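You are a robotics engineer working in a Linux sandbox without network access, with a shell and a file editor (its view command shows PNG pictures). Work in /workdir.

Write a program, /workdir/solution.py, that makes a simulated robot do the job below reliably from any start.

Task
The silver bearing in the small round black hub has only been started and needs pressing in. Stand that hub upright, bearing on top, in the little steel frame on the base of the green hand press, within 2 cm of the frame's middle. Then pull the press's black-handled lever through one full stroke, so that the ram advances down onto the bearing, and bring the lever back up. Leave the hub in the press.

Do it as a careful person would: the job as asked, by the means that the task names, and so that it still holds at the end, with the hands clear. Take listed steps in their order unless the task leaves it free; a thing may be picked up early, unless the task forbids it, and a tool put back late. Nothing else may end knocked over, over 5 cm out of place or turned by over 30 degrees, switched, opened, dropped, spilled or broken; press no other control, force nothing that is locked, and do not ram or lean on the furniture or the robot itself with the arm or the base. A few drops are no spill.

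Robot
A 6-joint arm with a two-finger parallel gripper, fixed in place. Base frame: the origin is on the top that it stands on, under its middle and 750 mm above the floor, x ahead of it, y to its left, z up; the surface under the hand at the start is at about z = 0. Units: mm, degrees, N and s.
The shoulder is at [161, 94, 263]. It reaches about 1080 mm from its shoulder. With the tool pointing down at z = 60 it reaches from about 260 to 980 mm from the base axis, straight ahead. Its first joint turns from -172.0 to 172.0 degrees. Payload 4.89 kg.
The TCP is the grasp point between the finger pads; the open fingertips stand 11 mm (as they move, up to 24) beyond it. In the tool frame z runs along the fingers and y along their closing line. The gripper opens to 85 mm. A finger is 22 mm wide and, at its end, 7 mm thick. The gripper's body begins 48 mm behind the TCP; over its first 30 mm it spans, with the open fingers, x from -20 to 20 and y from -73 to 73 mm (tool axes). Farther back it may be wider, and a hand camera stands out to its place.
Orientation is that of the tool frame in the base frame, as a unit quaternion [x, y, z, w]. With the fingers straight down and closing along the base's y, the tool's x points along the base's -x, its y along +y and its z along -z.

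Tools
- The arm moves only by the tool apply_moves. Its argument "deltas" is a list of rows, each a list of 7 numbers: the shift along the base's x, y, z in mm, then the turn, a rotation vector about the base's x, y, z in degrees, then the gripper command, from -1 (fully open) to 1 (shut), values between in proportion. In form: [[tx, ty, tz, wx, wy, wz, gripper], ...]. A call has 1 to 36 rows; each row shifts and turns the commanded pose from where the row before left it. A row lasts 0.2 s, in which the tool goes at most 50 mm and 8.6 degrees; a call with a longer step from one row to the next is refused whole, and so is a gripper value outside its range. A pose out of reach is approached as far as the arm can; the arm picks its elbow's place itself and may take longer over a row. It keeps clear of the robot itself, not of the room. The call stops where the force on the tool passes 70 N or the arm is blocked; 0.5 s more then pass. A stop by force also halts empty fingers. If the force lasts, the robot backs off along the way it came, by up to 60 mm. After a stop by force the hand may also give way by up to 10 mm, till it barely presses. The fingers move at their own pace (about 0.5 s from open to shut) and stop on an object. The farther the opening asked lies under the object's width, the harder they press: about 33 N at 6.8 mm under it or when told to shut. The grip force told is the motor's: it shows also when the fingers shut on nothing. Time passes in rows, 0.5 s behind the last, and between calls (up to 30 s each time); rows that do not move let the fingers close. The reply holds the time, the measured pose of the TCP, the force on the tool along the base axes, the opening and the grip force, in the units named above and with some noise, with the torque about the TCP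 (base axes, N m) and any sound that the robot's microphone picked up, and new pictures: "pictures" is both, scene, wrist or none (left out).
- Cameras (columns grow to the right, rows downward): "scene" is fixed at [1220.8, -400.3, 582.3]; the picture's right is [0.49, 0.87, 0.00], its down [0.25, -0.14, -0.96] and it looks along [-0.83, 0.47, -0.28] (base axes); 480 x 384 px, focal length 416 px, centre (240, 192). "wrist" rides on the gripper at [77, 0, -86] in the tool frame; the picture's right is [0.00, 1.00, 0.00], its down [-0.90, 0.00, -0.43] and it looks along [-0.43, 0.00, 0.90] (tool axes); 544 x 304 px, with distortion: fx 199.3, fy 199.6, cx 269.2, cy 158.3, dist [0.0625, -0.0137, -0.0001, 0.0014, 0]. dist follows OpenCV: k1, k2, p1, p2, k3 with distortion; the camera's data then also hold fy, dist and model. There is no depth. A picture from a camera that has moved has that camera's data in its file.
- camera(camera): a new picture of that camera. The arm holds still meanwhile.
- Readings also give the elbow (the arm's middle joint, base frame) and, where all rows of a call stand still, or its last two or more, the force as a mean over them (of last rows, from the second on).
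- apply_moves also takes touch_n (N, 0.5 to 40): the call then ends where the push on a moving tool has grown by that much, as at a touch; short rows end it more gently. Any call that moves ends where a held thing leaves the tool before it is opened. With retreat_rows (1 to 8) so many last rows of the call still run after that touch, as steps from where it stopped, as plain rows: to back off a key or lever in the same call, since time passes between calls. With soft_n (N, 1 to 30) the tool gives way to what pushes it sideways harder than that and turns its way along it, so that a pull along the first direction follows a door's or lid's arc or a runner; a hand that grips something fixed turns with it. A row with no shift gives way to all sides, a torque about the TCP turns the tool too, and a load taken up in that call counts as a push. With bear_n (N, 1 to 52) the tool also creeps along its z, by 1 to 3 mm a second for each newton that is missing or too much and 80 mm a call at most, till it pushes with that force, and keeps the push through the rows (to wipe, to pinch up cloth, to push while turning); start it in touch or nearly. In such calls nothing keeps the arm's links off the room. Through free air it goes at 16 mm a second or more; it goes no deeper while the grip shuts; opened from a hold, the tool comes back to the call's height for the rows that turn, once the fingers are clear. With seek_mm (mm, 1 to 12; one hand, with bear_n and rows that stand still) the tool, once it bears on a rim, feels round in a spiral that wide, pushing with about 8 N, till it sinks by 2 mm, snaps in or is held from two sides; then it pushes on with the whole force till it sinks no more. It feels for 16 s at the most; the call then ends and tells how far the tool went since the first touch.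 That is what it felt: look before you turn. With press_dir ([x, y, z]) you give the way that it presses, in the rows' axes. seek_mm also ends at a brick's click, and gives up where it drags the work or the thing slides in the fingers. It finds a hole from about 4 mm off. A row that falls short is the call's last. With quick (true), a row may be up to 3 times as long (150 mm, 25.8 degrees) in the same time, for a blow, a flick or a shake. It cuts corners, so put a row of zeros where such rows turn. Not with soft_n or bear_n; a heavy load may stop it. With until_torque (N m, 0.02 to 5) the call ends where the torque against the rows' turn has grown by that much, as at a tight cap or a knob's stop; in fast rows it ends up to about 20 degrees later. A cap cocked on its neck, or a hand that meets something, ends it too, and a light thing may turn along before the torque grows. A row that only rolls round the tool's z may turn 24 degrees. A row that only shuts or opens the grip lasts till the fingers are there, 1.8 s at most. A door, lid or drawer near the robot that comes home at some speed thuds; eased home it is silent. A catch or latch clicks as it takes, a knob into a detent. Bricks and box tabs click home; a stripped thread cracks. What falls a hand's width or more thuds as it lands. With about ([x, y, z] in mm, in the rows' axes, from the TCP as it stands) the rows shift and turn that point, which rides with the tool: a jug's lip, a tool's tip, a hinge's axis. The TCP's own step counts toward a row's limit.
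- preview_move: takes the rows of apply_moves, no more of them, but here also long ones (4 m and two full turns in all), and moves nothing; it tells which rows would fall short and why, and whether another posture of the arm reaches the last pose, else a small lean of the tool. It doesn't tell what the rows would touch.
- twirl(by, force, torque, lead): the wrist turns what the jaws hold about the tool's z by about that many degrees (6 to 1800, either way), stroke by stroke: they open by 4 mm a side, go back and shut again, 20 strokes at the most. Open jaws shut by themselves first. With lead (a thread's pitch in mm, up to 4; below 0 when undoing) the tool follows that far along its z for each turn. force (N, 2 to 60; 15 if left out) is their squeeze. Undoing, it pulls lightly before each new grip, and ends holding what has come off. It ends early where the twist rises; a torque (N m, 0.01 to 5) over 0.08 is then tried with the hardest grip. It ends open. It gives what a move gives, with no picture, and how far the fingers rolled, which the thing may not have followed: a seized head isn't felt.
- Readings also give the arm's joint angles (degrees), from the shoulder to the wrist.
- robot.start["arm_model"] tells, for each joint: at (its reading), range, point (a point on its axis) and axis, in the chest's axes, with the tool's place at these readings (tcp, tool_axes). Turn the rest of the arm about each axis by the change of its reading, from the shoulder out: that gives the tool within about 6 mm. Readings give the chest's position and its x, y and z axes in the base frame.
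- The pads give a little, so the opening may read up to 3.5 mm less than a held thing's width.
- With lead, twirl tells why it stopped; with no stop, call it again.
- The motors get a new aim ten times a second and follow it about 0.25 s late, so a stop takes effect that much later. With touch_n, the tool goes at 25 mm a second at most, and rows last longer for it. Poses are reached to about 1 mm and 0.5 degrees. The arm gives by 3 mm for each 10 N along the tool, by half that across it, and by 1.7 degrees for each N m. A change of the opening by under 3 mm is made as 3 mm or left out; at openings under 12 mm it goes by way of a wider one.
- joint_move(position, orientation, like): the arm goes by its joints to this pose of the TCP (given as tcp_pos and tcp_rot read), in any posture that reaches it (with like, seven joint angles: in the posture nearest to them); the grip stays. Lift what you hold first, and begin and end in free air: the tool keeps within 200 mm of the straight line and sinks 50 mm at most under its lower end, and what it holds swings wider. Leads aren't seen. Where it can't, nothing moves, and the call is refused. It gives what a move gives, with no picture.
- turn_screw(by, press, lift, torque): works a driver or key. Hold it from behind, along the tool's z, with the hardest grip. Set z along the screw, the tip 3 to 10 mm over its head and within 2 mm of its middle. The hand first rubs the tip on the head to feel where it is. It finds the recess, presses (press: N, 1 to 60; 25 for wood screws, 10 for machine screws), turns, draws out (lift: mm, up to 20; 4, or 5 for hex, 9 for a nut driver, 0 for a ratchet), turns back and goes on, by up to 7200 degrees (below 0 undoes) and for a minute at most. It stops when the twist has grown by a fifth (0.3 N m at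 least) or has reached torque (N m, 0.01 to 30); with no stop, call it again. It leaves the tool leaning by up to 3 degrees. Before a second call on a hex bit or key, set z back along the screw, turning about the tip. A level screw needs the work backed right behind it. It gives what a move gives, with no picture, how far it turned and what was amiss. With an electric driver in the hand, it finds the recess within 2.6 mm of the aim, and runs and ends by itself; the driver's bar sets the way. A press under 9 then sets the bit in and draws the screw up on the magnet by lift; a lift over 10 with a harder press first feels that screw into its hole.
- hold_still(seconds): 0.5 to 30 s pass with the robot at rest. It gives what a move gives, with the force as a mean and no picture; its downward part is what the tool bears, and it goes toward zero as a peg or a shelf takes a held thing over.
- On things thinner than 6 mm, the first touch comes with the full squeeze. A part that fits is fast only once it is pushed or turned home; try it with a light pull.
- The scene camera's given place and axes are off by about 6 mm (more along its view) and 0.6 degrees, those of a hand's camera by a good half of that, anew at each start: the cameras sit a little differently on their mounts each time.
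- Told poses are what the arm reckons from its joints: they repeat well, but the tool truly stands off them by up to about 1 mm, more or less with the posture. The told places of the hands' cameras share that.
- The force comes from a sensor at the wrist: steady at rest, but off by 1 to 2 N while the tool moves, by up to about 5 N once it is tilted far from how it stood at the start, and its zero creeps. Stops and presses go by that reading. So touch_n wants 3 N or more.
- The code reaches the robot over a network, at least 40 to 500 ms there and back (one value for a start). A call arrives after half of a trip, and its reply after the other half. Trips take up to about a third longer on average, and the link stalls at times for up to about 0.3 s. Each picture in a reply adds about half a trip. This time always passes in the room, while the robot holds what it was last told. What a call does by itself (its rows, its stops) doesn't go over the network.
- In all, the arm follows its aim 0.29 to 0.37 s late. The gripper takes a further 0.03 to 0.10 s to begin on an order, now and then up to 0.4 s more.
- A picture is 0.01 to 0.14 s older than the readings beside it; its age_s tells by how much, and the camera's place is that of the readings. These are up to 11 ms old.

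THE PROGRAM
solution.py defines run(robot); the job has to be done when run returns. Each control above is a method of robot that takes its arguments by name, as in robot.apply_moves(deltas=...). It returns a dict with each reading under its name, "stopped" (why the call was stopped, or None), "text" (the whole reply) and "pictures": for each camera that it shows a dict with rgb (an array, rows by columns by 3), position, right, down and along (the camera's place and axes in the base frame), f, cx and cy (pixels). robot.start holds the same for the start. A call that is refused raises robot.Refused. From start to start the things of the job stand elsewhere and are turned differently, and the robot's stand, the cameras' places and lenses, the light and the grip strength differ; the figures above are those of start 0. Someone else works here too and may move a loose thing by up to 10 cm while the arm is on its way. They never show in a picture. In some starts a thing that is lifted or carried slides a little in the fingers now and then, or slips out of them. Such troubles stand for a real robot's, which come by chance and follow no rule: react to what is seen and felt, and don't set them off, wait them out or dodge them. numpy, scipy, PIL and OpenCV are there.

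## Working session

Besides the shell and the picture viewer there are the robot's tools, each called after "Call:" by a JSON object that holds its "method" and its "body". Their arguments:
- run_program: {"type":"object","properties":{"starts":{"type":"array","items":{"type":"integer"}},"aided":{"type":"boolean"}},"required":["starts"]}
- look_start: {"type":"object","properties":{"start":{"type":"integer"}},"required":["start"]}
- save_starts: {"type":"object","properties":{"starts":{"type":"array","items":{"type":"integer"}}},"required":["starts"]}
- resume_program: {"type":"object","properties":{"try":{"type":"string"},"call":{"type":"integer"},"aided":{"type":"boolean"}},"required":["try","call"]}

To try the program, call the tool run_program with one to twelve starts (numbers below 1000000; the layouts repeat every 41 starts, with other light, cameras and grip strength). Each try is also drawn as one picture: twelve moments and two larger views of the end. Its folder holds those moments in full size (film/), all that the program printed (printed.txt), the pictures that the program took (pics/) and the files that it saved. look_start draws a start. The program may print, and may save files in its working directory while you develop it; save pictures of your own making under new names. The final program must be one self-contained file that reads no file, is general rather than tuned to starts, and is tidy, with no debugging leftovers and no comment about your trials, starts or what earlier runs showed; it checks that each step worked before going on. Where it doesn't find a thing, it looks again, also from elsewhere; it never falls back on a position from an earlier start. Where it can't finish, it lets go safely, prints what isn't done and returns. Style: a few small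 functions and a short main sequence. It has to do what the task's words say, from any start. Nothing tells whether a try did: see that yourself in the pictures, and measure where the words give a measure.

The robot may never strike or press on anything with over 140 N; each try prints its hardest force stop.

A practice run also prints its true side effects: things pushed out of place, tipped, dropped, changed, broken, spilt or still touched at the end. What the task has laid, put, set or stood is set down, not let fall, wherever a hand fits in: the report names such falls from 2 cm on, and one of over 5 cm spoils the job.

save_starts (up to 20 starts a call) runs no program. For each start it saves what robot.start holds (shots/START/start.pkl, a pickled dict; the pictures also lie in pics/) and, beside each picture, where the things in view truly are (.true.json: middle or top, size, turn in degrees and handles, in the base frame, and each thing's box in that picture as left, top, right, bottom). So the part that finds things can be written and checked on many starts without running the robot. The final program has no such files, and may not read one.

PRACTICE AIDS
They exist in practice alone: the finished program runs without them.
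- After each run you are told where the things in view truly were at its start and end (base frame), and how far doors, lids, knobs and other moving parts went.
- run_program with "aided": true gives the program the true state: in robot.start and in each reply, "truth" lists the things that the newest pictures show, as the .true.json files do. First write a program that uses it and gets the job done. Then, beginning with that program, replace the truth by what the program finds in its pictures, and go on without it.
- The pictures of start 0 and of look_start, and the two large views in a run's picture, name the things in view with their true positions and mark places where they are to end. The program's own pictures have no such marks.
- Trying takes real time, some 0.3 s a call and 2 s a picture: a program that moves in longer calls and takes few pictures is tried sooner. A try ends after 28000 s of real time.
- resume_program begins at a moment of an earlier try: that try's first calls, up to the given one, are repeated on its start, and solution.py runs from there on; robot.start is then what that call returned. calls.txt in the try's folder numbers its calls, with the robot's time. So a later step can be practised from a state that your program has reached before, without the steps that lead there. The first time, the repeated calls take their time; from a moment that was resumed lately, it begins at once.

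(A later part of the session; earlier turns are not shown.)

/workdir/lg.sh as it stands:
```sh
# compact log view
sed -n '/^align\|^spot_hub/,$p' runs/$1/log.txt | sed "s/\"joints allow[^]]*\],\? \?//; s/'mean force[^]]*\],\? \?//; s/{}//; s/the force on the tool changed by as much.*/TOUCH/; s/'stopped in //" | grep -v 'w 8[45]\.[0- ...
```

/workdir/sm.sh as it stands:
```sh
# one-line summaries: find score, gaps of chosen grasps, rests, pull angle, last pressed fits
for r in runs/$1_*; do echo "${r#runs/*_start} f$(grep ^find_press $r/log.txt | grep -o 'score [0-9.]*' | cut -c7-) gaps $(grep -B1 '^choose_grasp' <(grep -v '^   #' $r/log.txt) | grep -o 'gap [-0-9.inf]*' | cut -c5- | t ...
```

Call:
{"method": "run_program", "body": {"starts": [2052,2054,2056,2060,2062,2063,2065,2066,2068,2072,2074,2077], "aided": true}}

```text
start 2052: the program ran to its end; ended at 143 s after 122 calls; force stops 0; side effects: none; picture: runs/020_start2052/film.png
truly, at the start (base frame, mm): red-dot spindle hub middle [491.0, 24.0, 11.0], turned -45.0 degrees; press anvil top [615.0, 92.0, 25.0], turned -45.0 degrees; press lever middle [691.0, 112.0, 326.0], turned to -0.0 degrees (shut 0.0, open 110.0)
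truly, at the end (base frame, mm): red-dot spindle hub middle [616.0, 94.0, 36.0], turned -55.0 degrees; press anvil top [615.0, 92.0, 25.0], turned -45.0 degrees; press lever middle [691.0, 112.0, 326.0], turned to -0.0 degrees (shut 0.0, open 110.0); press ram middle [615.0, 92.0, 165.0], slid to 0.0 (shut 0.0, open 50.0); lid middle [689.0, 3.0, 41.0], turned -45.0 degrees; white spacer middle [594.0, -25.0, 18.0], turned -45.0 degrees; alcohol pad middle [620.0, -229.0, 7.0], turned -45.0 degrees; board brush middle [552.0, -254.0, 17.0], turned -45.0 degrees; parts tub middle [689.0, 3.0, 21.0], turned -45.0 degrees; white spacer middle [583.0, 16.0, 18.0], turned -45.0 degrees; white spacer middle [544.0, 37.0, 18.0], turned -45.0 degrees; red-dot hub bearing middle [616.0, 94.0, 43.0], slid to 6.6 (shut 0.0, open 7.0); white spacer middle [543.0, 68.0, 18.0], turned -45.0 degrees; white spacer middle [498.0, 77.0, 18.0], turned -45.0 degrees; curing box drawer middle [890.0, -128.0, 34.0], slid to 0.0 (shut 0.0, open 170.0); white spacer middle [490.0, 106.0, 18.0], turned -45.0 degrees
truly, parts that move: press lever turns from 0 (shut) to 110 (open) degrees: -0 at the start, -0 to 99.7 on the way, -0 at the end; press ram slides from 0 (shut) to 50 (open) mm: 0 at the start, 0 to 43.5 on the way, 0 at the end; curing box drawer slides from 0 (shut) to 170 (open) mm: 0 at the start, 0 to 0 on the way, 0 at the end; curing box start button slides from 0 (shut) to 4 (open) mm: -0 at the start, -0 to -0 on the way, -0 at the end; red-dot hub bearing slides from 0 (shut) to 7 (open) mm: 0 at the start, 0 to 6.6 on the way, 6.6 at the end; colour dial turns from 0 (shut) to 200 (open) degrees: 0 at the start, 0 to 0 on the way, 0 at the end
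Done: the hub stands in the press, its bearing is pressed in and the lever is up.

start 2054: the program ran to its end; ended at 138 s after 122 calls; force stops 0; side effects: none; picture: runs/020_start2054/film.png
truly, at the start (base frame, mm): red-dot spindle hub middle [488.0, 21.0, 11.0], turned -45.0 degrees; press anvil top [615.0, 92.0, 25.0], turned -45.0 degrees; press lever middle [691.0, 111.0, 326.0], turned to -0.0 degrees (shut 0.0, open 110.0); press ram middle [615.0, 92.0, 165.0], slid to 0.0 (shut 0.0, open 50.0)
truly, at the end (base frame, mm): red-dot spindle hub middle [616.0, 92.0, 36.0], turned -45.0 degrees; press anvil top [615.0, 92.0, 25.0], turned -45.0 degrees; press lever middle [691.0, 111.0, 326.0], turned to -0.0 degrees (shut 0.0, open 110.0); press ram middle [615.0, 92.0, 165.0], slid to 0.0 (shut 0.0, open 50.0); lid middle [686.0, 0.0, 41.0], turned -45.0 degrees; white spacer middle [591.0, -28.0, 18.0], turned -45.0 degrees; alcohol pad middle [619.0, -229.0, 7.0], turned -45.0 degrees; board brush middle [552.0, -255.0, 17.0], turned -45.0 degrees; parts tub middle [686.0, 0.0, 21.0], turned -45.0 degrees; white spacer middle [580.0, 13.0, 18.0], turned -45.0 degrees; white spacer middle [542.0, 34.0, 18.0], turned -45.0 degrees; red-dot hub bearing middle [616.0, 92.0, 43.0], slid to 6.6 (shut 0.0, open 7.0); white spacer middle [540.0, 65.0, 18.0], turned -45.0 degrees; white spacer middle [496.0, 74.0, 18.0], turned -45.0 degrees; curing box drawer middle [890.0, -129.0, 34.0], slid to 0.0 (shut 0.0, open 170.0); white spacer middle [487.0, 103.0, 18.0], turned -45.0 degrees
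truly, parts that move: press lever turns from 0 (shut) to 110 (open) degrees: -0 at the start, -0 to 99.8 on the way, -0 at the end; press ram slides from 0 (shut) to 50 (open) mm: 0 at the start, 0 to 43.5 on the way, 0 at the end; curing box drawer slides from 0 (shut) to 170 (open) mm: 0 at the start, 0 to 0 on the way, 0 at the end; red-dot hub bearing slides from 0 (shut) to 7 (open) mm: 0 at the start, 0 to 6.6 on the way, 6.6 at the end; colour dial turns from 0 (shut) to 200 (open) degrees: 0 at the start, 0 to 0 on the way, 0 at the end
Done: the hub stands in the press, its bearing is pressed in and the lever is up.

start 2056: the program ran to its end; ended at 155 s after 122 calls; force stops 0; side effects: none; picture: runs/020_start2056/film.png
truly, at the start (base frame, mm): red-dot spindle hub middle [436.0, 77.0, 11.0], turned 135.0 degrees; press anvil top [615.0, 92.0, 25.0], turned -45.0 degrees; press lever middle [691.0, 112.0, 326.0], turned to -0.0 degrees (shut 0.0, open 110.0); press ram middle [615.0, 92.0, 165.0], slid to 0.0 (shut 0.0, open 50.0)
truly, at the end (base frame, mm): red-dot spindle hub middle [614.0, 93.0, 36.0], turned 121.0 degrees; press anvil top [615.0, 92.0, 25.0], turned -45.0 degrees; press lever middle [691.0, 112.0, 326.0], turned to -0.0 degrees (shut 0.0, open 110.0); press ram middle [615.0, 92.0, 165.0], slid to 0.0 (shut 0.0, open 50.0); lid middle [689.0, 3.0, 41.0], turned -45.0 degrees; white spacer middle [594.0, -25.0, 18.0], turned -45.0 degrees; alcohol pad middle [620.0, -229.0, 7.0], turned -45.0 degrees; board brush middle [552.0, -254.0, 17.0], turned -45.0 degrees; parts tub middle [689.0, 3.0, 21.0], turned -45.0 degrees; white spacer middle [583.0, 16.0, 18.0], turned -45.0 degrees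; white spacer middle [544.0, 37.0, 18.0], turned -45.0 degrees; red-dot hub bearing middle [614.0, 93.0, 43.0], slid to 6.6 (shut 0.0, open 7.0); white spacer middle [543.0, 68.0, 18.0], turned -45.0 degrees; sponge middle [637.0, -346.0, 15.0]; white spacer middle [498.0, 77.0, 18.0], turned -45.0 degrees; curing box drawer middle [890.0, -128.0, 34.0], slid to 0.0 (shut 0.0, open 170.0)
truly, parts that move: press lever turns from 0 (shut) to 110 (open) degrees: -0 at the start, -0 to 99.7 on the way, -0 at the end; press ram slides from 0 (shut) to 50 (open) mm: 0 at the start, 0 to 43.5 on the way, 0 at the end; curing box drawer slides from 0 (shut) to 170 (open) mm: 0 at the start, 0 to 0 on the way, 0 at the end; curing box start button slides from 0 (shut) to 4 (open) mm: -0 at the start, -0 to -0 on the way, -0 at the end; red-dot hub bearing slides from 0 (shut) to 7 (open) mm: 0 at the start, 0 to 6.6 on the way, 6.6 at the end; colour dial turns from 0 (shut) to 200 (open) degrees: 0 at the start, 0 to 0 on the way, 0 at the end
Done: the hub stands in the press, its bearing is pressed in and the lever is up.

start 2060: the program ran to its end; ended at 184 s after 137 calls; force stops 0; side effects: none; picture: runs/020_start2060/film.png
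truly, at the start (base frame, mm): red-dot spindle hub middle [311.0, -310.0, 11.0], turned -172.0 degrees; press anvil top [500.0, -370.0, 25.0], turned -90.0 degrees; press lever middle [567.0, -410.0, 326.0], turned to -0.0 degrees (shut 0.0, open 110.0)
truly, at the end (base frame, mm): red-dot spindle hub middle [499.0, -370.0, 36.0], turned -172.0 degrees; press anvil top [500.0, -370.0, 25.0], turned -90.0 degrees; press lever middle [567.0, -410.0, 326.0], turned to -0.0 degrees (shut 0.0, open 110.0); press ram middle [500.0, -370.0, 165.0], slid to 0.0 (shut 0.0, open 50.0); lid middle [486.0, -485.0, 41.0], turned -90.0 degrees; white spacer middle [399.0, -438.0, 18.0], turned -90.0 degrees; alcohol pad middle [276.0, -600.0, 7.0], turned -90.0 degrees; board brush middle [210.0, -570.0, 17.0], turned -90.0 degrees; parts tub middle [486.0, -485.0, 21.0], turned -90.0 degrees; white spacer middle [420.0, -401.0, 18.0], turned -90.0 degrees; white spacer middle [408.0, -359.0, 18.0], turned -90.0 degrees; red-dot hub bearing middle [499.0, -370.0, 43.0], slid to 6.6 (shut 0.0, open 7.0); white spacer middle [429.0, -336.0, 18.0], turned -90.0 degrees; white spacer middle [404.0, -298.0, 18.0], turned -90.0 degrees; curing box drawer middle [538.0, -720.0, 34.0], slid to 0.0 (shut 0.0, open 170.0); white spacer middle [418.0, -272.0, 18.0], turned -90.0 degrees
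truly, parts that move: press lever turns from 0 (shut) to 110 (open) degrees: -0 at the start, -0 to 99.7 on the way, -0 at the end; press ram slides from 0 (shut) to 50 (open) mm: 0 at the start, 0 to 43.5 on the way, 0 at the end; curing box drawer slides from 0 (shut) to 170 (open) mm: 0 at the start, 0 to 0 on the way, 0 at the end; curing box start button slides from 0 (shut) to 4 (open) mm: -0 at the start, -0 to -0 on the way, -0 at the end; red-dot hub bearing slides from 0 (shut) to 7 (open) mm: 0 at the start, 0 to 6.6 on the way, 6.6 at the end; colour dial turns from 0 (shut) to 200 (open) degrees: 0 at the start, 0 to 0 on the way, 0 at the end
Done: the hub stands in the press, its bearing is pressed in and the lever is up.

start 2062: the program ran to its end; ended at 163 s after 137 calls; force stops 0; side effects: none; picture: runs/020_start2062/film.png
truly, at the start (base frame, mm): red-dot spindle hub middle [418.0, -366.0, 11.0], turned -83.0 degrees; press anvil top [500.0, -370.0, 25.0], turned -90.0 degrees; press lever middle [567.0, -410.0, 326.0], turned to -0.0 degrees (shut 0.0, open 110.0); press ram middle [500.0, -370.0, 165.0], slid to 0.0 (shut 0.0, open 50.0)
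truly, at the end (base frame, mm): red-dot spindle hub middle [500.0, -370.0, 36.0], turned -107.0 degrees; press anvil top [500.0, -370.0, 25.0], turned -90.0 degrees; press lever middle [567.0, -410.0, 326.0], turned to -0.0 degrees (shut 0.0, open 110.0); lid middle [434.0, -485.0, 41.0], turned -90.0 degrees; press ram middle [500.0, -370.0, 165.0], slid to 0.0 (shut 0.0, open 50.0); white spacer middle [347.0, -438.0, 18.0], turned -90.0 degrees; parts tub middle [434.0, -485.0, 21.0], turned -90.0 degrees; alcohol pad middle [276.0, -600.0, 7.0], turned -90.0 degrees; white spacer middle [368.0, -401.0, 18.0], turned -90.0 degrees; board brush middle [210.0, -570.0, 17.0], turned -90.0 degrees; white spacer middle [356.0, -359.0, 18.0], turned -90.0 degrees; red-dot hub bearing middle [500.0, -370.0, 43.0], slid to 6.6 (shut 0.0, open 7.0); white spacer middle [377.0, -336.0, 18.0], turned -90.0 degrees; white spacer middle [352.0, -298.0, 18.0], turned -90.0 degrees; curing box drawer middle [538.0, -720.0, 34.0], slid to 0.0 (shut 0.0, open 170.0); white spacer middle [366.0, -272.0, 18.0], turned -90.0 degrees
truly, parts that move: press lever turns from 0 (shut) to 110 (open) degrees: -0 at the start, -0 to 99.8 on the way, -0 at the end; press ram slides from 0 (shut) to 50 (open) mm: 0 at the start, 0 to 43.5 on the way, 0 at the end; curing box drawer slides from 0 (shut) to 170 (open) mm: 0 at the start, 0 to 0 on the way, 0 at the end; red-dot hub bearing slides from 0 (shut) to 7 (open) mm: 0 at the start, 0 to 6.6 on the way, 6.6 at the end; curing box start button slides from 0 (shut) to 4 (open) mm: -0 at the start, -0 to -0 on the way, -0 at the end; colour dial turns from 0 (shut) to 200 (open) degrees: 0 at the start, 0 to 0 on the way, 0 at the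 end
Done: the hub stands in the press, its bearing is pressed in and the lever is up.

start 2063: the program ran to its end; ended at 164 s after 136 calls; force stops 0; side effects: none; picture: runs/020_start2063/film.png
truly, at the start (base frame, mm): red-dot spindle hub middle [317.0, -358.0, 11.0], turned 7.0 degrees; press anvil top [500.0, -370.0, 25.0], turned -90.0 degrees; press lever middle [567.0, -410.0, 326.0], turned to -0.0 degrees (shut 0.0, open 110.0); motor clamp pads middle [602.0, 110.0, 168.0], slid to -0.0 (shut 0.0, open 4.0)
truly, at the end (base frame, mm): red-dot spindle hub middle [503.0, -370.0, 36.0], turned -38.0 degrees; press anvil top [500.0, -370.0, 25.0], turned -90.0 degrees; press lever middle [567.0, -410.0, 326.0], turned to -0.0 degrees (shut 0.0, open 110.0); lid middle [437.0, -485.0, 41.0], turned -90.0 degrees; press ram middle [500.0, -370.0, 165.0], slid to 0.0 (shut 0.0, open 50.0); white spacer middle [350.0, -438.0, 18.0], turned -90.0 degrees; parts tub middle [437.0, -485.0, 21.0], turned -90.0 degrees; alcohol pad middle [276.0, -600.0, 7.0], turned -90.0 degrees; white spacer middle [371.0, -401.0, 18.0], turned -90.0 degrees; board brush middle [210.0, -570.0, 17.0], turned -90.0 degrees; white spacer middle [359.0, -359.0, 18.0], turned -90.0 degrees; red-dot hub bearing middle [503.0, -370.0, 43.0], slid to 6.6 (shut 0.0, open 7.0); white spacer middle [380.0, -336.0, 18.0], turned -90.0 degrees; white spacer middle [355.0, -298.0, 18.0], turned -90.0 degrees; curing box drawer middle [538.0, -720.0, 34.0], slid to 0.0 (shut 0.0, open 170.0); white spacer middle [369.0, -272.0, 18.0], turned -90.0 degrees
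truly, parts that move: press lever turns from 0 (shut) to 110 (open) degrees: -0 at the start, -0 to 99.7 on the way, -0 at the end; motor clamp pads slides from 0 (shut) to 4 (open) mm: -0 at the start, -0 to -0 on the way, -0 at the end; press ram slides from 0 (shut) to 50 (open) mm: 0 at the start, 0 to 43.5 on the way, 0 at the end; red-dot hub bearing slides from 0 (shut) to 7 (open) mm: 0 at the start, 0 to 6.6 on the way, 6.6 at the end; curing box drawer slides from 0 (shut) to 170 (open) mm: 0 at the start, 0 to 0 on the way, 0 at the end; curing box start button slides from 0 (shut) to 4 (open) mm: -0 at the start, -0 to -0 on the way, -0 at the end; colour dial turns from 0 (shut) to 200 (open) degrees: 0 at the start, 0 to 0 on the way, 0 at the end
Done: the hub stands in the press, its bearing is pressed in and the lever is up.

start 2065: the program ran to its end; ended at 147 s after 137 calls; force stops 0; side effects: none; picture: runs/020_start2065/film.png
truly, at the start (base frame, mm): red-dot spindle hub middle [350.0, -533.0, 11.0], turned 178.0 degrees; press anvil top [500.0, -370.0, 25.0], turned -90.0 degrees; press lever middle [567.0, -410.0, 326.0], turned to -0.0 degrees (shut 0.0, open 110.0)
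truly, at the end (base frame, mm): red-dot spindle hub middle [502.0, -369.0, 36.0], turned 170.0 degrees; press anvil top [500.0, -370.0, 25.0], turned -90.0 degrees; press lever middle [567.0, -410.0, 326.0], turned to -0.0 degrees (shut 0.0, open 110.0); lid middle [465.0, -505.0, 41.0], turned -90.0 degrees; press ram middle [500.0, -370.0, 165.0], slid to 0.0 (shut 0.0, open 50.0); white spacer middle [378.0, -458.0, 18.0], turned -90.0 degrees; parts tub middle [465.0, -505.0, 21.0], turned -90.0 degrees; white spacer middle [399.0, -421.0, 18.0], turned -90.0 degrees; alcohol pad middle [276.0, -600.0, 7.0], turned -90.0 degrees; board brush middle [210.0, -570.0, 17.0], turned -90.0 degrees; white spacer middle [387.0, -379.0, 18.0], turned -90.0 degrees; white spacer middle [408.0, -356.0, 18.0], turned -90.0 degrees; red-dot hub bearing middle [502.0, -369.0, 43.0], slid to 6.6 (shut 0.0, open 7.0); white spacer middle [383.0, -318.0, 18.0], turned -90.0 degrees; white spacer middle [397.0, -292.0, 18.0], turned -90.0 degrees; curing box drawer middle [538.0, -720.0, 34.0], slid to 0.0 (shut 0.0, open 170.0)
truly, parts that move: press lever turns from 0 (shut) to 110 (open) degrees: -0 at the start, -0 to 99.7 on the way, -0 at the end; press ram slides from 0 (shut) to 50 (open) mm: 0 at the start, 0 to 43.5 on the way, 0 at the end; red-dot hub bearing slides from 0 (shut) to 7 (open) mm: 0 at the start, 0 to 6.6 on the way, 6.6 at the end; curing box drawer slides from 0 (shut) to 170 (open) mm: 0 at the start, 0 to 0 on the way, 0 at the end; curing box start button slides from 0 (shut) to 4 (open) mm: -0 at the start, -0 to -0 on the way, -0 at the end; colour dial turns from 0 (shut) to 200 (open) degrees: 0 at the start, 0 to 0 on the way, 0 at the end
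Done: the hub stands in the press, its bearing is pressed in and the lever is up.

start 2066: the program ran to its end; ended at 151 s after 137 calls; force stops 0; side effects: none; picture: runs/020_start2066/film.png
truly, at the start (base frame, mm): red-dot spindle hub middle [311.0, -330.0, 11.0], turned -90.0 degrees; press anvil top [500.0, -370.0, 25.0], turned -90.0 degrees; press lever middle [567.0, -410.0, 326.0], turned to -0.0 degrees (shut 0.0, open 110.0)
truly, at the end (base frame, mm): red-dot spindle hub middle [499.0, -370.0, 36.0], turned -90.0 degrees; press anvil top [500.0, -370.0, 25.0], turned -90.0 degrees; press lever middle [567.0, -410.0, 326.0], turned to -0.0 degrees (shut 0.0, open 110.0); lid middle [434.0, -485.0, 41.0], turned -90.0 degrees; press ram middle [500.0, -370.0, 165.0], slid to 0.0 (shut 0.0, open 50.0); white spacer middle [347.0, -438.0, 18.0], turned -90.0 degrees; parts tub middle [434.0, -485.0, 21.0], turned -90.0 degrees; alcohol pad middle [276.0, -600.0, 7.0], turned -90.0 degrees; white spacer middle [368.0, -401.0, 18.0], turned -90.0 degrees; board brush middle [210.0, -570.0, 17.0], turned -90.0 degrees; white spacer middle [356.0, -359.0, 18.0], turned -90.0 degrees; red-dot hub bearing middle [499.0, -370.0, 43.0], slid to 6.6 (shut 0.0, open 7.0); white spacer middle [377.0, -336.0, 18.0], turned -90.0 degrees; white spacer middle [352.0, -298.0, 18.0], turned -90.0 degrees; white spacer middle [366.0, -272.0, 18.0], turned -90.0 degrees; curing box drawer middle [538.0, -720.0, 34.0], slid to 0.0 (shut 0.0, open 170.0)
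truly, parts that move: press lever turns from 0 (shut) to 110 (open) degrees: -0 at the start, -0 to 99.7 on the way, -0 at the end; press ram slides from 0 (shut) to 50 (open) mm: 0 at the start, 0 to 43.5 on the way, 0 at the end; red-dot hub bearing slides from 0 (shut) to 7 (open) mm: 0 at the start, 0 to 6.6 on the way, 6.6 at the end; curing box drawer slides from 0 (shut) to 170 (open) mm: 0 at the start, 0 to 0 on the way, 0 at the end; curing box start button slides from 0 (shut) to 4 (open) mm: -0 at the start, -0 to -0 on the way, -0 at the end; colour dial turns from 0 (shut) to 200 (open) degrees: 0 at the start, 0 to 0 on the way, 0 at the end
Done: the hub stands in the press, its bearing is pressed in and the lever is up.

start 2068: the program ran to its end; ended at 165 s after 116 calls; force stops 0; side effects: none; picture: runs/020_start2068/film.png
truly, at the start (base frame, mm): red-dot spindle hub middle [373.0, -228.0, 11.0], turned 138.0 degrees; press anvil top [686.0, -49.0, 25.0], turned -45.0 degrees; press lever middle [762.0, -30.0, 326.0], turned to -0.0 degrees (shut 0.0, open 110.0)
truly, at the end (base frame, mm): red-dot spindle hub middle [686.0, -51.0, 36.0], turned 152.0 degrees; press anvil top [686.0, -49.0, 25.0], turned -45.0 degrees; press lever middle [762.0, -30.0, 326.0], turned to -0.0 degrees (shut 0.0, open 110.0); lid middle [724.0, -174.0, 41.0], turned -45.0 degrees; press ram middle [686.0, -49.0, 165.0], slid to 0.0 (shut 0.0, open 50.0); white spacer middle [629.0, -202.0, 18.0], turned -45.0 degrees; parts tub middle [724.0, -174.0, 21.0], turned -45.0 degrees; alcohol pad middle [690.0, -371.0, 7.0], turned -45.0 degrees; white spacer middle [618.0, -161.0, 18.0], turned -45.0 degrees; board brush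 middle [622.0, -396.0, 17.0], turned -45.0 degrees; white spacer middle [580.0, -140.0, 18.0], turned -45.0 degrees; red-dot hub bearing middle [686.0, -51.0, 43.0], slid to 6.6 (shut 0.0, open 7.0); white spacer middle [578.0, -109.0, 18.0], turned -45.0 degrees; white spacer middle [534.0, -100.0, 18.0], turned -45.0 degrees; curing box drawer middle [960.0, -270.0, 34.0], slid to 0.0 (shut 0.0, open 170.0); white spacer middle [525.0, -71.0, 18.0], turned -45.0 degrees
truly, parts that move: press lever turns from 0 (shut) to 110 (open) degrees: -0 at the start, -0 to 99.7 on the way, -0 at the end; press ram slides from 0 (shut) to 50 (open) mm: 0 at the start, 0 to 43.5 on the way, 0 at the end; curing box drawer slides from 0 (shut) to 170 (open) mm: 0 at the start, 0 to 0 on the way, 0 at the end; curing box start button slides from 0 (shut) to 4 (open) mm: -0 at the start, -0 to -0 on the way, -0 at the end; colour dial turns from 0 (shut) to 200 (open) degrees: 0 at the start, 0 to 0 on the way, 0 at the end; red-dot hub bearing slides from 0 (shut) to 7 (open) mm: 0 at the start, 0 to 6.6 on the way, 6.6 at the end
Done: the hub stands in the press, its bearing is pressed in and the lever is up.

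start 2072: the program ran to its end; ended at 394 s after 457 calls; force stops 0; side effects: hub tipped; picture: runs/020_start2072/film.png
truly, at the start (base frame, mm): red-dot spindle hub middle [549.0, -297.0, 11.0], turned -6.0 degrees; press anvil top [500.0, -370.0, 25.0], turned -90.0 degrees; press lever middle [567.0, -410.0, 326.0], turned to -0.0 degrees (shut 0.0, open 110.0)
truly, at the end (base frame, mm): red-dot spindle hub middle [633.0, -301.0, 19.0], turned -113.0 degrees; press anvil top [500.0, -370.0, 25.0], turned -90.0 degrees; press lever middle [567.0, -410.0, 326.0], turned to -0.0 degrees (shut 0.0, open 110.0); press ram middle [500.0, -370.0, 165.0], slid to 0.0 (shut 0.0, open 50.0); white spacer middle [408.0, -359.0, 18.0], turned -90.0 degrees; white spacer middle [429.0, -336.0, 18.0], turned -90.0 degrees; white spacer middle [420.0, -401.0, 18.0], turned -90.0 degrees; white spacer middle [404.0, -298.0, 18.0], turned -90.0 degrees; white spacer middle [399.0, -438.0, 18.0], turned -90.0 degrees; white spacer middle [418.0, -272.0, 18.0], turned -90.0 degrees; lid middle [486.0, -485.0, 41.0], turned -90.0 degrees; parts tub middle [486.0, -485.0, 21.0], turned -90.0 degrees; lamp head middle [315.0, -165.0, 28.0], turned -87.0 degrees; colour dial middle [455.0, -140.0, 64.0], turned to 0.0 degrees (shut 0.0, open 200.0); lamp head middle [225.0, -155.0, 28.0], turned -84.0 degrees; red-dot hub bearing middle [623.0, -309.0, 13.0], slid to 0.0 (shut 0.0, open 7.0)
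truly, parts that move: press lever turns from 0 (shut) to 110 (open) degrees: -0 at the start, -0 to -0 on the way, -0 at the end; press ram slides from 0 (shut) to 50 (open) mm: 0 at the start, 0 to 0 on the way, 0 at the end; curing box drawer slides from 0 (shut) to 170 (open) mm: 0 at the start, 0 to 0 on the way, 0 at the end; curing box start button slides from 0 (shut) to 4 (open) mm: -0 at the start, -0 to -0 on the way, -0 at the end; red-dot hub bearing slides from 0 (shut) to 7 (open) mm: 0 at the start, 0 to 0 on the way, 0 at the end; colour dial turns from 0 (shut) to 200 (open) degrees: 0 at the start, 0 to 0 on the way, 0 at the end; motor pinion turns from 0 (shut) to 360 (open) degrees: -0 at the start, -0 to -0 on the way, -0 at the end
Setback: the fingers lost their hold.
Setback: the hub is not where it was seen.
Setback: the hub is not where it was seen.
Setback: the hub is not where it was seen.
Setback: no upright hub is in sight.
Setback: no upright hub is in sight.
Setback: no upright hub is in sight.
Not done: standing the hub in its frame, the lever's stroke, the check that the bearing is in.

start 2074: the program ran to its end; ended at 443 s after 456 calls; force stops 0; side effects: hub tipped; spacer tipped; spacer tipped; spacer was pushed out of place; spacer was pushed out of place; hub was dropped, not set down; picture: runs/020_start2074/film.png
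truly, at the start (base frame, mm): red-dot spindle hub middle [310.0, -244.0, 11.0], turned 83.0 degrees; press anvil top [500.0, -370.0, 25.0], turned -90.0 degrees; press lever middle [567.0, -410.0, 326.0], turned to -0.0 degrees (shut 0.0, open 110.0)
truly, at the end (base frame, mm): red-dot spindle hub middle [333.0, -444.0, 17.0], turned 148.0 degrees; press anvil top [500.0, -370.0, 25.0], turned -90.0 degrees; press lever middle [567.0, -410.0, 326.0], turned to -0.0 degrees (shut 0.0, open 110.0); press ram middle [500.0, -370.0, 165.0], slid to 0.0 (shut 0.0, open 50.0); white spacer middle [378.0, -336.0, 18.0], turned -90.0 degrees; white spacer middle [357.0, -359.0, 18.0], turned -90.0 degrees; white spacer middle [353.0, -382.0, 8.0], turned -139.0 degrees; white spacer middle [353.0, -298.0, 18.0], turned -90.0 degrees; white spacer middle [367.0, -272.0, 18.0], turned -90.0 degrees; lid middle [435.0, -485.0, 41.0], turned -90.0 degrees; parts tub middle [435.0, -485.0, 21.0], turned -90.0 degrees; lamp head middle [315.0, -165.0, 28.0], turned -87.0 degrees; colour dial middle [455.0, -140.0, 64.0], turned to 0.0 degrees (shut 0.0, open 200.0); lamp head middle [225.0, -155.0, 28.0], turned -84.0 degrees; lamp head middle [310.0, -90.0, 28.0], turned -101.0 degrees; alcohol pad middle [276.0, -600.0, 7.0], turned -90.0 degrees
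truly, parts that move: press lever turns from 0 (shut) to 110 (open) degrees: -0 at the start, -0 to -0 on the way, -0 at the end; press ram slides from 0 (shut) to 50 (open) mm: 0 at the start, 0 to 0 on the way, 0 at the end; curing box drawer slides from 0 (shut) to 170 (open) mm: 0 at the start, 0 to 0 on the way, 0 at the end; curing box start button slides from 0 (shut) to 4 (open) mm: -0 at the start, -0 to -0 on the way, -0 at the end; red-dot hub bearing slides from 0 (shut) to 7 (open) mm: 0 at the start, 0 to 0 on the way, 0 at the end; colour dial turns from 0 (shut) to 200 (open) degrees: 0 at the start, 0 to 0 on the way, 0 at the end
Setback: the fingers lost their hold.
Setback: no upright hub is in sight.
Setback: no upright hub is in sight.
Setback: no upright hub is in sight.
Setback: no upright hub is in sight.
Setback: no upright hub is in sight.
Setback: no upright hub is in sight.
Not done: standing the hub in its frame, the lever's stroke, the check that the bearing is in.

start 2077: the program ran to its end; ended at 200 s after 132 calls; force stops 0; side effects: none; picture: runs/020_start2077/film.png
truly, at the start (base frame, mm): red-dot spindle hub middle [389.0, -239.0, 11.0], turned 52.0 degrees; press anvil top [686.0, -49.0, 25.0], turned -45.0 degrees; press lever middle [762.0, -30.0, 326.0], turned to -0.0 degrees (shut 0.0, open 110.0)
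truly, at the end (base frame, mm): red-dot spindle hub middle [686.0, -50.0, 36.0], turned 60.0 degrees; press anvil top [686.0, -49.0, 25.0], turned -45.0 degrees; press lever middle [762.0, -30.0, 326.0], turned to -0.0 degrees (shut 0.0, open 110.0); lid middle [721.0, -176.0, 41.0], turned -45.0 degrees; press ram middle [686.0, -49.0, 165.0], slid to 0.0 (shut 0.0, open 50.0); white spacer middle [627.0, -205.0, 18.0], turned -45.0 degrees; alcohol pad middle [690.0, -370.0, 7.0], turned -45.0 degrees; white spacer middle [615.0, -164.0, 18.0], turned -45.0 degrees; board brush middle [622.0, -396.0, 17.0], turned -45.0 degrees; white spacer middle [577.0, -143.0, 18.0], turned -45.0 degrees; red-dot hub bearing middle [686.0, -50.0, 43.0], slid to 6.6 (shut 0.0, open 7.0); white spacer middle [576.0, -111.0, 18.0], turned -45.0 degrees; sponge middle [707.0, -488.0, 15.0]; white spacer middle [531.0, -102.0, 18.0], turned -45.0 degrees; curing box drawer middle [961.0, -270.0, 34.0], slid to 0.0 (shut 0.0, open 170.0); white spacer middle [523.0, -74.0, 18.0], turned -45.0 degrees
truly, parts that move: press lever turns from 0 (shut) to 110 (open) degrees: -0 at the start, -0 to 99.7 on the way, -0 at the end; press ram slides from 0 (shut) to 50 (open) mm: 0 at the start, 0 to 43.5 on the way, 0 at the end; curing box drawer slides from 0 (shut) to 170 (open) mm: 0 at the start, 0 to 0 on the way, 0 at the end; curing box start button slides from 0 (shut) to 4 (open) mm: -0 at the start, -0 to -0 on the way, -0 at the end; colour dial turns from 0 (shut) to 200 (open) degrees: 0 at the start, 0 to 0 on the way, 0 at the end; red-dot hub bearing slides from 0 (shut) to 7 (open) mm: 0 at the start, 0 to 6.6 on the way, 6.6 at the end
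Done: the hub stands in the press, its bearing is pressed in and the lever is up.
```

```bash
cd /workdir && bash sm.sh 020
```

```text
2052 f0.43 gaps 8.6 9.2 | rests 1 | 100.6 0.79 0.61 0.74 0.93 
2054 f0.47 gaps 11.2 9.2 | rests 0 | 101.2 0.82 0.61 0.77 0.96 
2056 f0.43 gaps 9.9 9.2 | rests 0 | 101.2 0.85 0.65 0.72 0.90 
2060 f0.42 gaps 4.0 10.4 9.2 | rests 1 0 | 101.2 0.84 0.67 0.76 0.96 
2062 f0.49 gaps 8.1 18.1 9.2 | rests 0 -0 | 101.2 0.79 0.61 0.71 0.92 
2063 f0.46 gaps 10.5 9.9 9.2 | rests 0 0 | 100.6 0.83 0.61 0.77 0.98 
2065 f0.41 gaps 7.3 11.7 9.2 | rests 4 -0 | 101.2 0.85 0.67 0.71 0.95 
2066 f0.49 gaps 9.1 9.5 9.2 | rests 0 0 | 101.2 0.89 0.65 0.79 1.02 
2068 f0.45 gaps 6.2 9.2 | rests 0 | 101.2 0.92 0.69 0.78 1.02 
2072 f0.46 gaps 2.2 -0.4 12.4 2.6 | rests |  
2074 f0.45 gaps 4.0 17.0 9.2 | rests 1 |  
2077 f0.43 gaps -1.1 17.1 9.2 | rests 0 3 | 101.8 0.83 0.64 0.82 1.04 
```

```bash
cd /workdir; ls; bash lg.sh 020_start2072 all 150 | head -70
```

```text
data.py
dev.py
e1.py
e10.py
e11.py
e12.py
e13.py
e14.py
e15.py
e2.py
e3.py
e4.py
e5.py
e6.py
e7.py
e8.py
e9.py
lg.sh
lib0.py
main.py
main_v1.py
main_v2.py
main_v3.py
main_v4.py
mont.py
p1.py
pics
runs
shots
showmap.py
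sm.sh
solution.py
st.py
st2.py
start0
summ.py
test_rim.py
tmp
wrap.py
align [499.7,-371.3,0] 0.29 [0.8,0.9,4.9,-0.1,0.2,-0.1]
spot_hub [45,72,14] 0.47
best [42.5,68.1,31,25,58] gap -6.8 31
best [52,75.6,34.9,75,-20] gap 2.2 432
   # 67 64.7 19 at [51.9,75.4,85.3] aim [-102.2,1.7,105.7,-0.3,50] g 0.1 F [-0.4,-0.2,-0.3] w 39.1  
fit_hub 1 near [51,72,0] -> [51.6,73.3,4.5] tilt 2.7 worth 0.82   # 68 T tilt 0)] | [49.7,74.1,0]
   # 69 68.1 6 at [52.3,76.5,34.6] aim [52,75.6,84.9,75,-20] g 0.1 F [-0.2,0.5,0.1] w 39.1  
   # 70 69.3 1 at [52.3,76.6,34.7] aim [52.6,76.9,34.9,75,-20] g 31.2 F [-0.3,0.6,-0.1] w 30.4  
   # 71 70.7 3 at [52,76.4,85.3] aim [52.6,76.9,34.9,75,-20] g 30.5 F [0.1,0.2,-1.1] w 30.4  
best [-139.3,32,31,0,58] gap 10.4 2160
best [-131.6,35.4,34.9,115,-20] gap 7.0 72
   # 75 73.2 16 at [7.4,77.1,135] aim [52.6,76.9,84.9,75,-20] g 23.8 F [0,0.3,-0.2] w 0.0  {row 5': 'the held thing left the tool; the commanded pose 
put_aside SETBACK the fingers lost their hold
   # 76 74.7 1 at [7.5,77.3,134.7] aim [7.4,77.1,135,75,-19.8] g 0.1 F [0.2,0.3,-0.2] w 38.9  
   # 77 76.1 3 at [32.5,76.7,135] aim [7.4,77.1,135,75,-19.8] g 0.1 F [-0.5,0.6,0] w 38.9  
   # 79 80.8 13 at [-204.2,-212.4,286.6] aim [32.8,76.9,134.9,75,-20] g 0.1 F [-0.7,0.4,0.4] w 38.9  
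spot_hub [-295.5,-232.5,14] 0.43   # 136 T tilt 113)] | [133.7,69.6,8]
best [-90.3,-32.3,31,5,58] gap -2.9 31
best [-86.2,-33.4,34.9,20,30] gap -0.4 432
   # 140 130.9 5 at [-86.2,-33.3,85] aim [-111.6,8,110.7,0,50] g 0.1 F [-0.8,1.2,0.6] w 39.1  
fit_hub 1 near [-81,-31.5,0] -> [-83.2,-27.2,0] tilt 0.0 worth 0.34   # 141 T tilt 113)] | [133.7,69.6,8]
pick SETBACK the hub is not where it was seen
   # 142 132.3 1 at [-86.4,-33.1,85.1] aim [-86.2,-33.4,84.9,20,30] g 0.0 F [-0.3,1.5,0.7] w 39.1  
   # 143 133.8 4 at [-86.4,-33.4,134.9] aim [-86.2,-33.4,84.9,20,30] g 0.0 F [-0.6,1.5,0] w 39.1  
   # 145 136.9 10 at [-234.4,-241.8,286.8] aim [-86.2,-33.4,134.9,20,30] g 0.1 F [-0.3,0.5,0.3] w 39.1  
spot_hub [-295.5,-232.5,14] 0.42   # 202 T tilt 113)] | [133.7,69.6,8]
best [-109.1,-73.5,31,40,58] gap 12.4 31
   # 205 186.9 7 at [-108.9,-73,81] aim [-119.6,16,115.7,0,50] g 0.0 F [-1,1.3,0.6] w 39.1  
fit_hub 1 near [-102,-67.5,0] -> [-102.5,-72.2,0] tilt 0.0 worth 0.44   # 206 T tilt 113)] | [133.7,69.6,8]
pick SETBACK the hub is not where it was seen
   # 207 188.2 1 at [-108.9,-73,80.9] aim [-109.1,-73.5,81,40,58] g 0.1 F [-1,1.2,0.7] w 39.1  
   # 208 189.8 4 at [-109.5,-73.6,131.1] aim [-109.1,-73.5,81,40,58] g 0.0 F [-1.4,1.7,0.3] w 39.1  
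   # 210 192.7 9 at [-204.3,-197.2,326.6] aim [-109.1,-73.5,131,40,58] g 0.0 F [-0.6,0.1,0.1] w 39.1  
spot_hub [-295.5,-232.5,14] 0.42   # 267 T tilt 113)] | [133.7,69.6,8]
best [-102.3,9.7,31,5,58] gap 1.7 31
best [-96.5,9.2,34.9,20,20] gap 2.6 432
   # 271 242.7 6 at [-96.3,8.9,84.9] aim [-127.6,24,120.7,0,50] g 0.1 F [-0.7,1.3,0.2] w 38.9  
fit_hub 1 near [-93,10.5,0] -> [-90,14.8,0] tilt 0.0 worth 0.32   # 272 T tilt 113)] | [133.7,69.6,8]
pick SETBACK the hub is not where it was seen
   # 273 244.0 1 at [-96.4,8.9,84.9] aim [-96.5,9.2,84.9,20,20] g 0.0 F [-1,1.3,0.2] w 38.9  
   # 274 245.6 4 at [-96.7,9.3,134.9] aim [-96.5,9.2,84.9,20,20] g 0.0 F [-0.6,1.2,-0.2] w 38.9  
   # 276 248.8 10 at [-204.9,-227.4,286] aim [-96.5,9.2,134.9,20,20] g 0.1 F [-0.4,0.1,0.2] w 38.9  
spot_hub [-295.5,-232.5,14] 0.43   # 333 T tilt 113)] | [133.7,69.6,8]
survey SETBACK no upright hub is in sight
spot_hub [-295.5,-232.5,14] 0.42   # 394 T tilt 113)] | [133.7,69.6,8]
survey SETBACK no upright hub is in sight
spot_hub [-295.5,-232.5,14] 0.41   # 455 T tilt 113)] | [133.7,69.6,8]
survey SETBACK no upright hub is in sight
```

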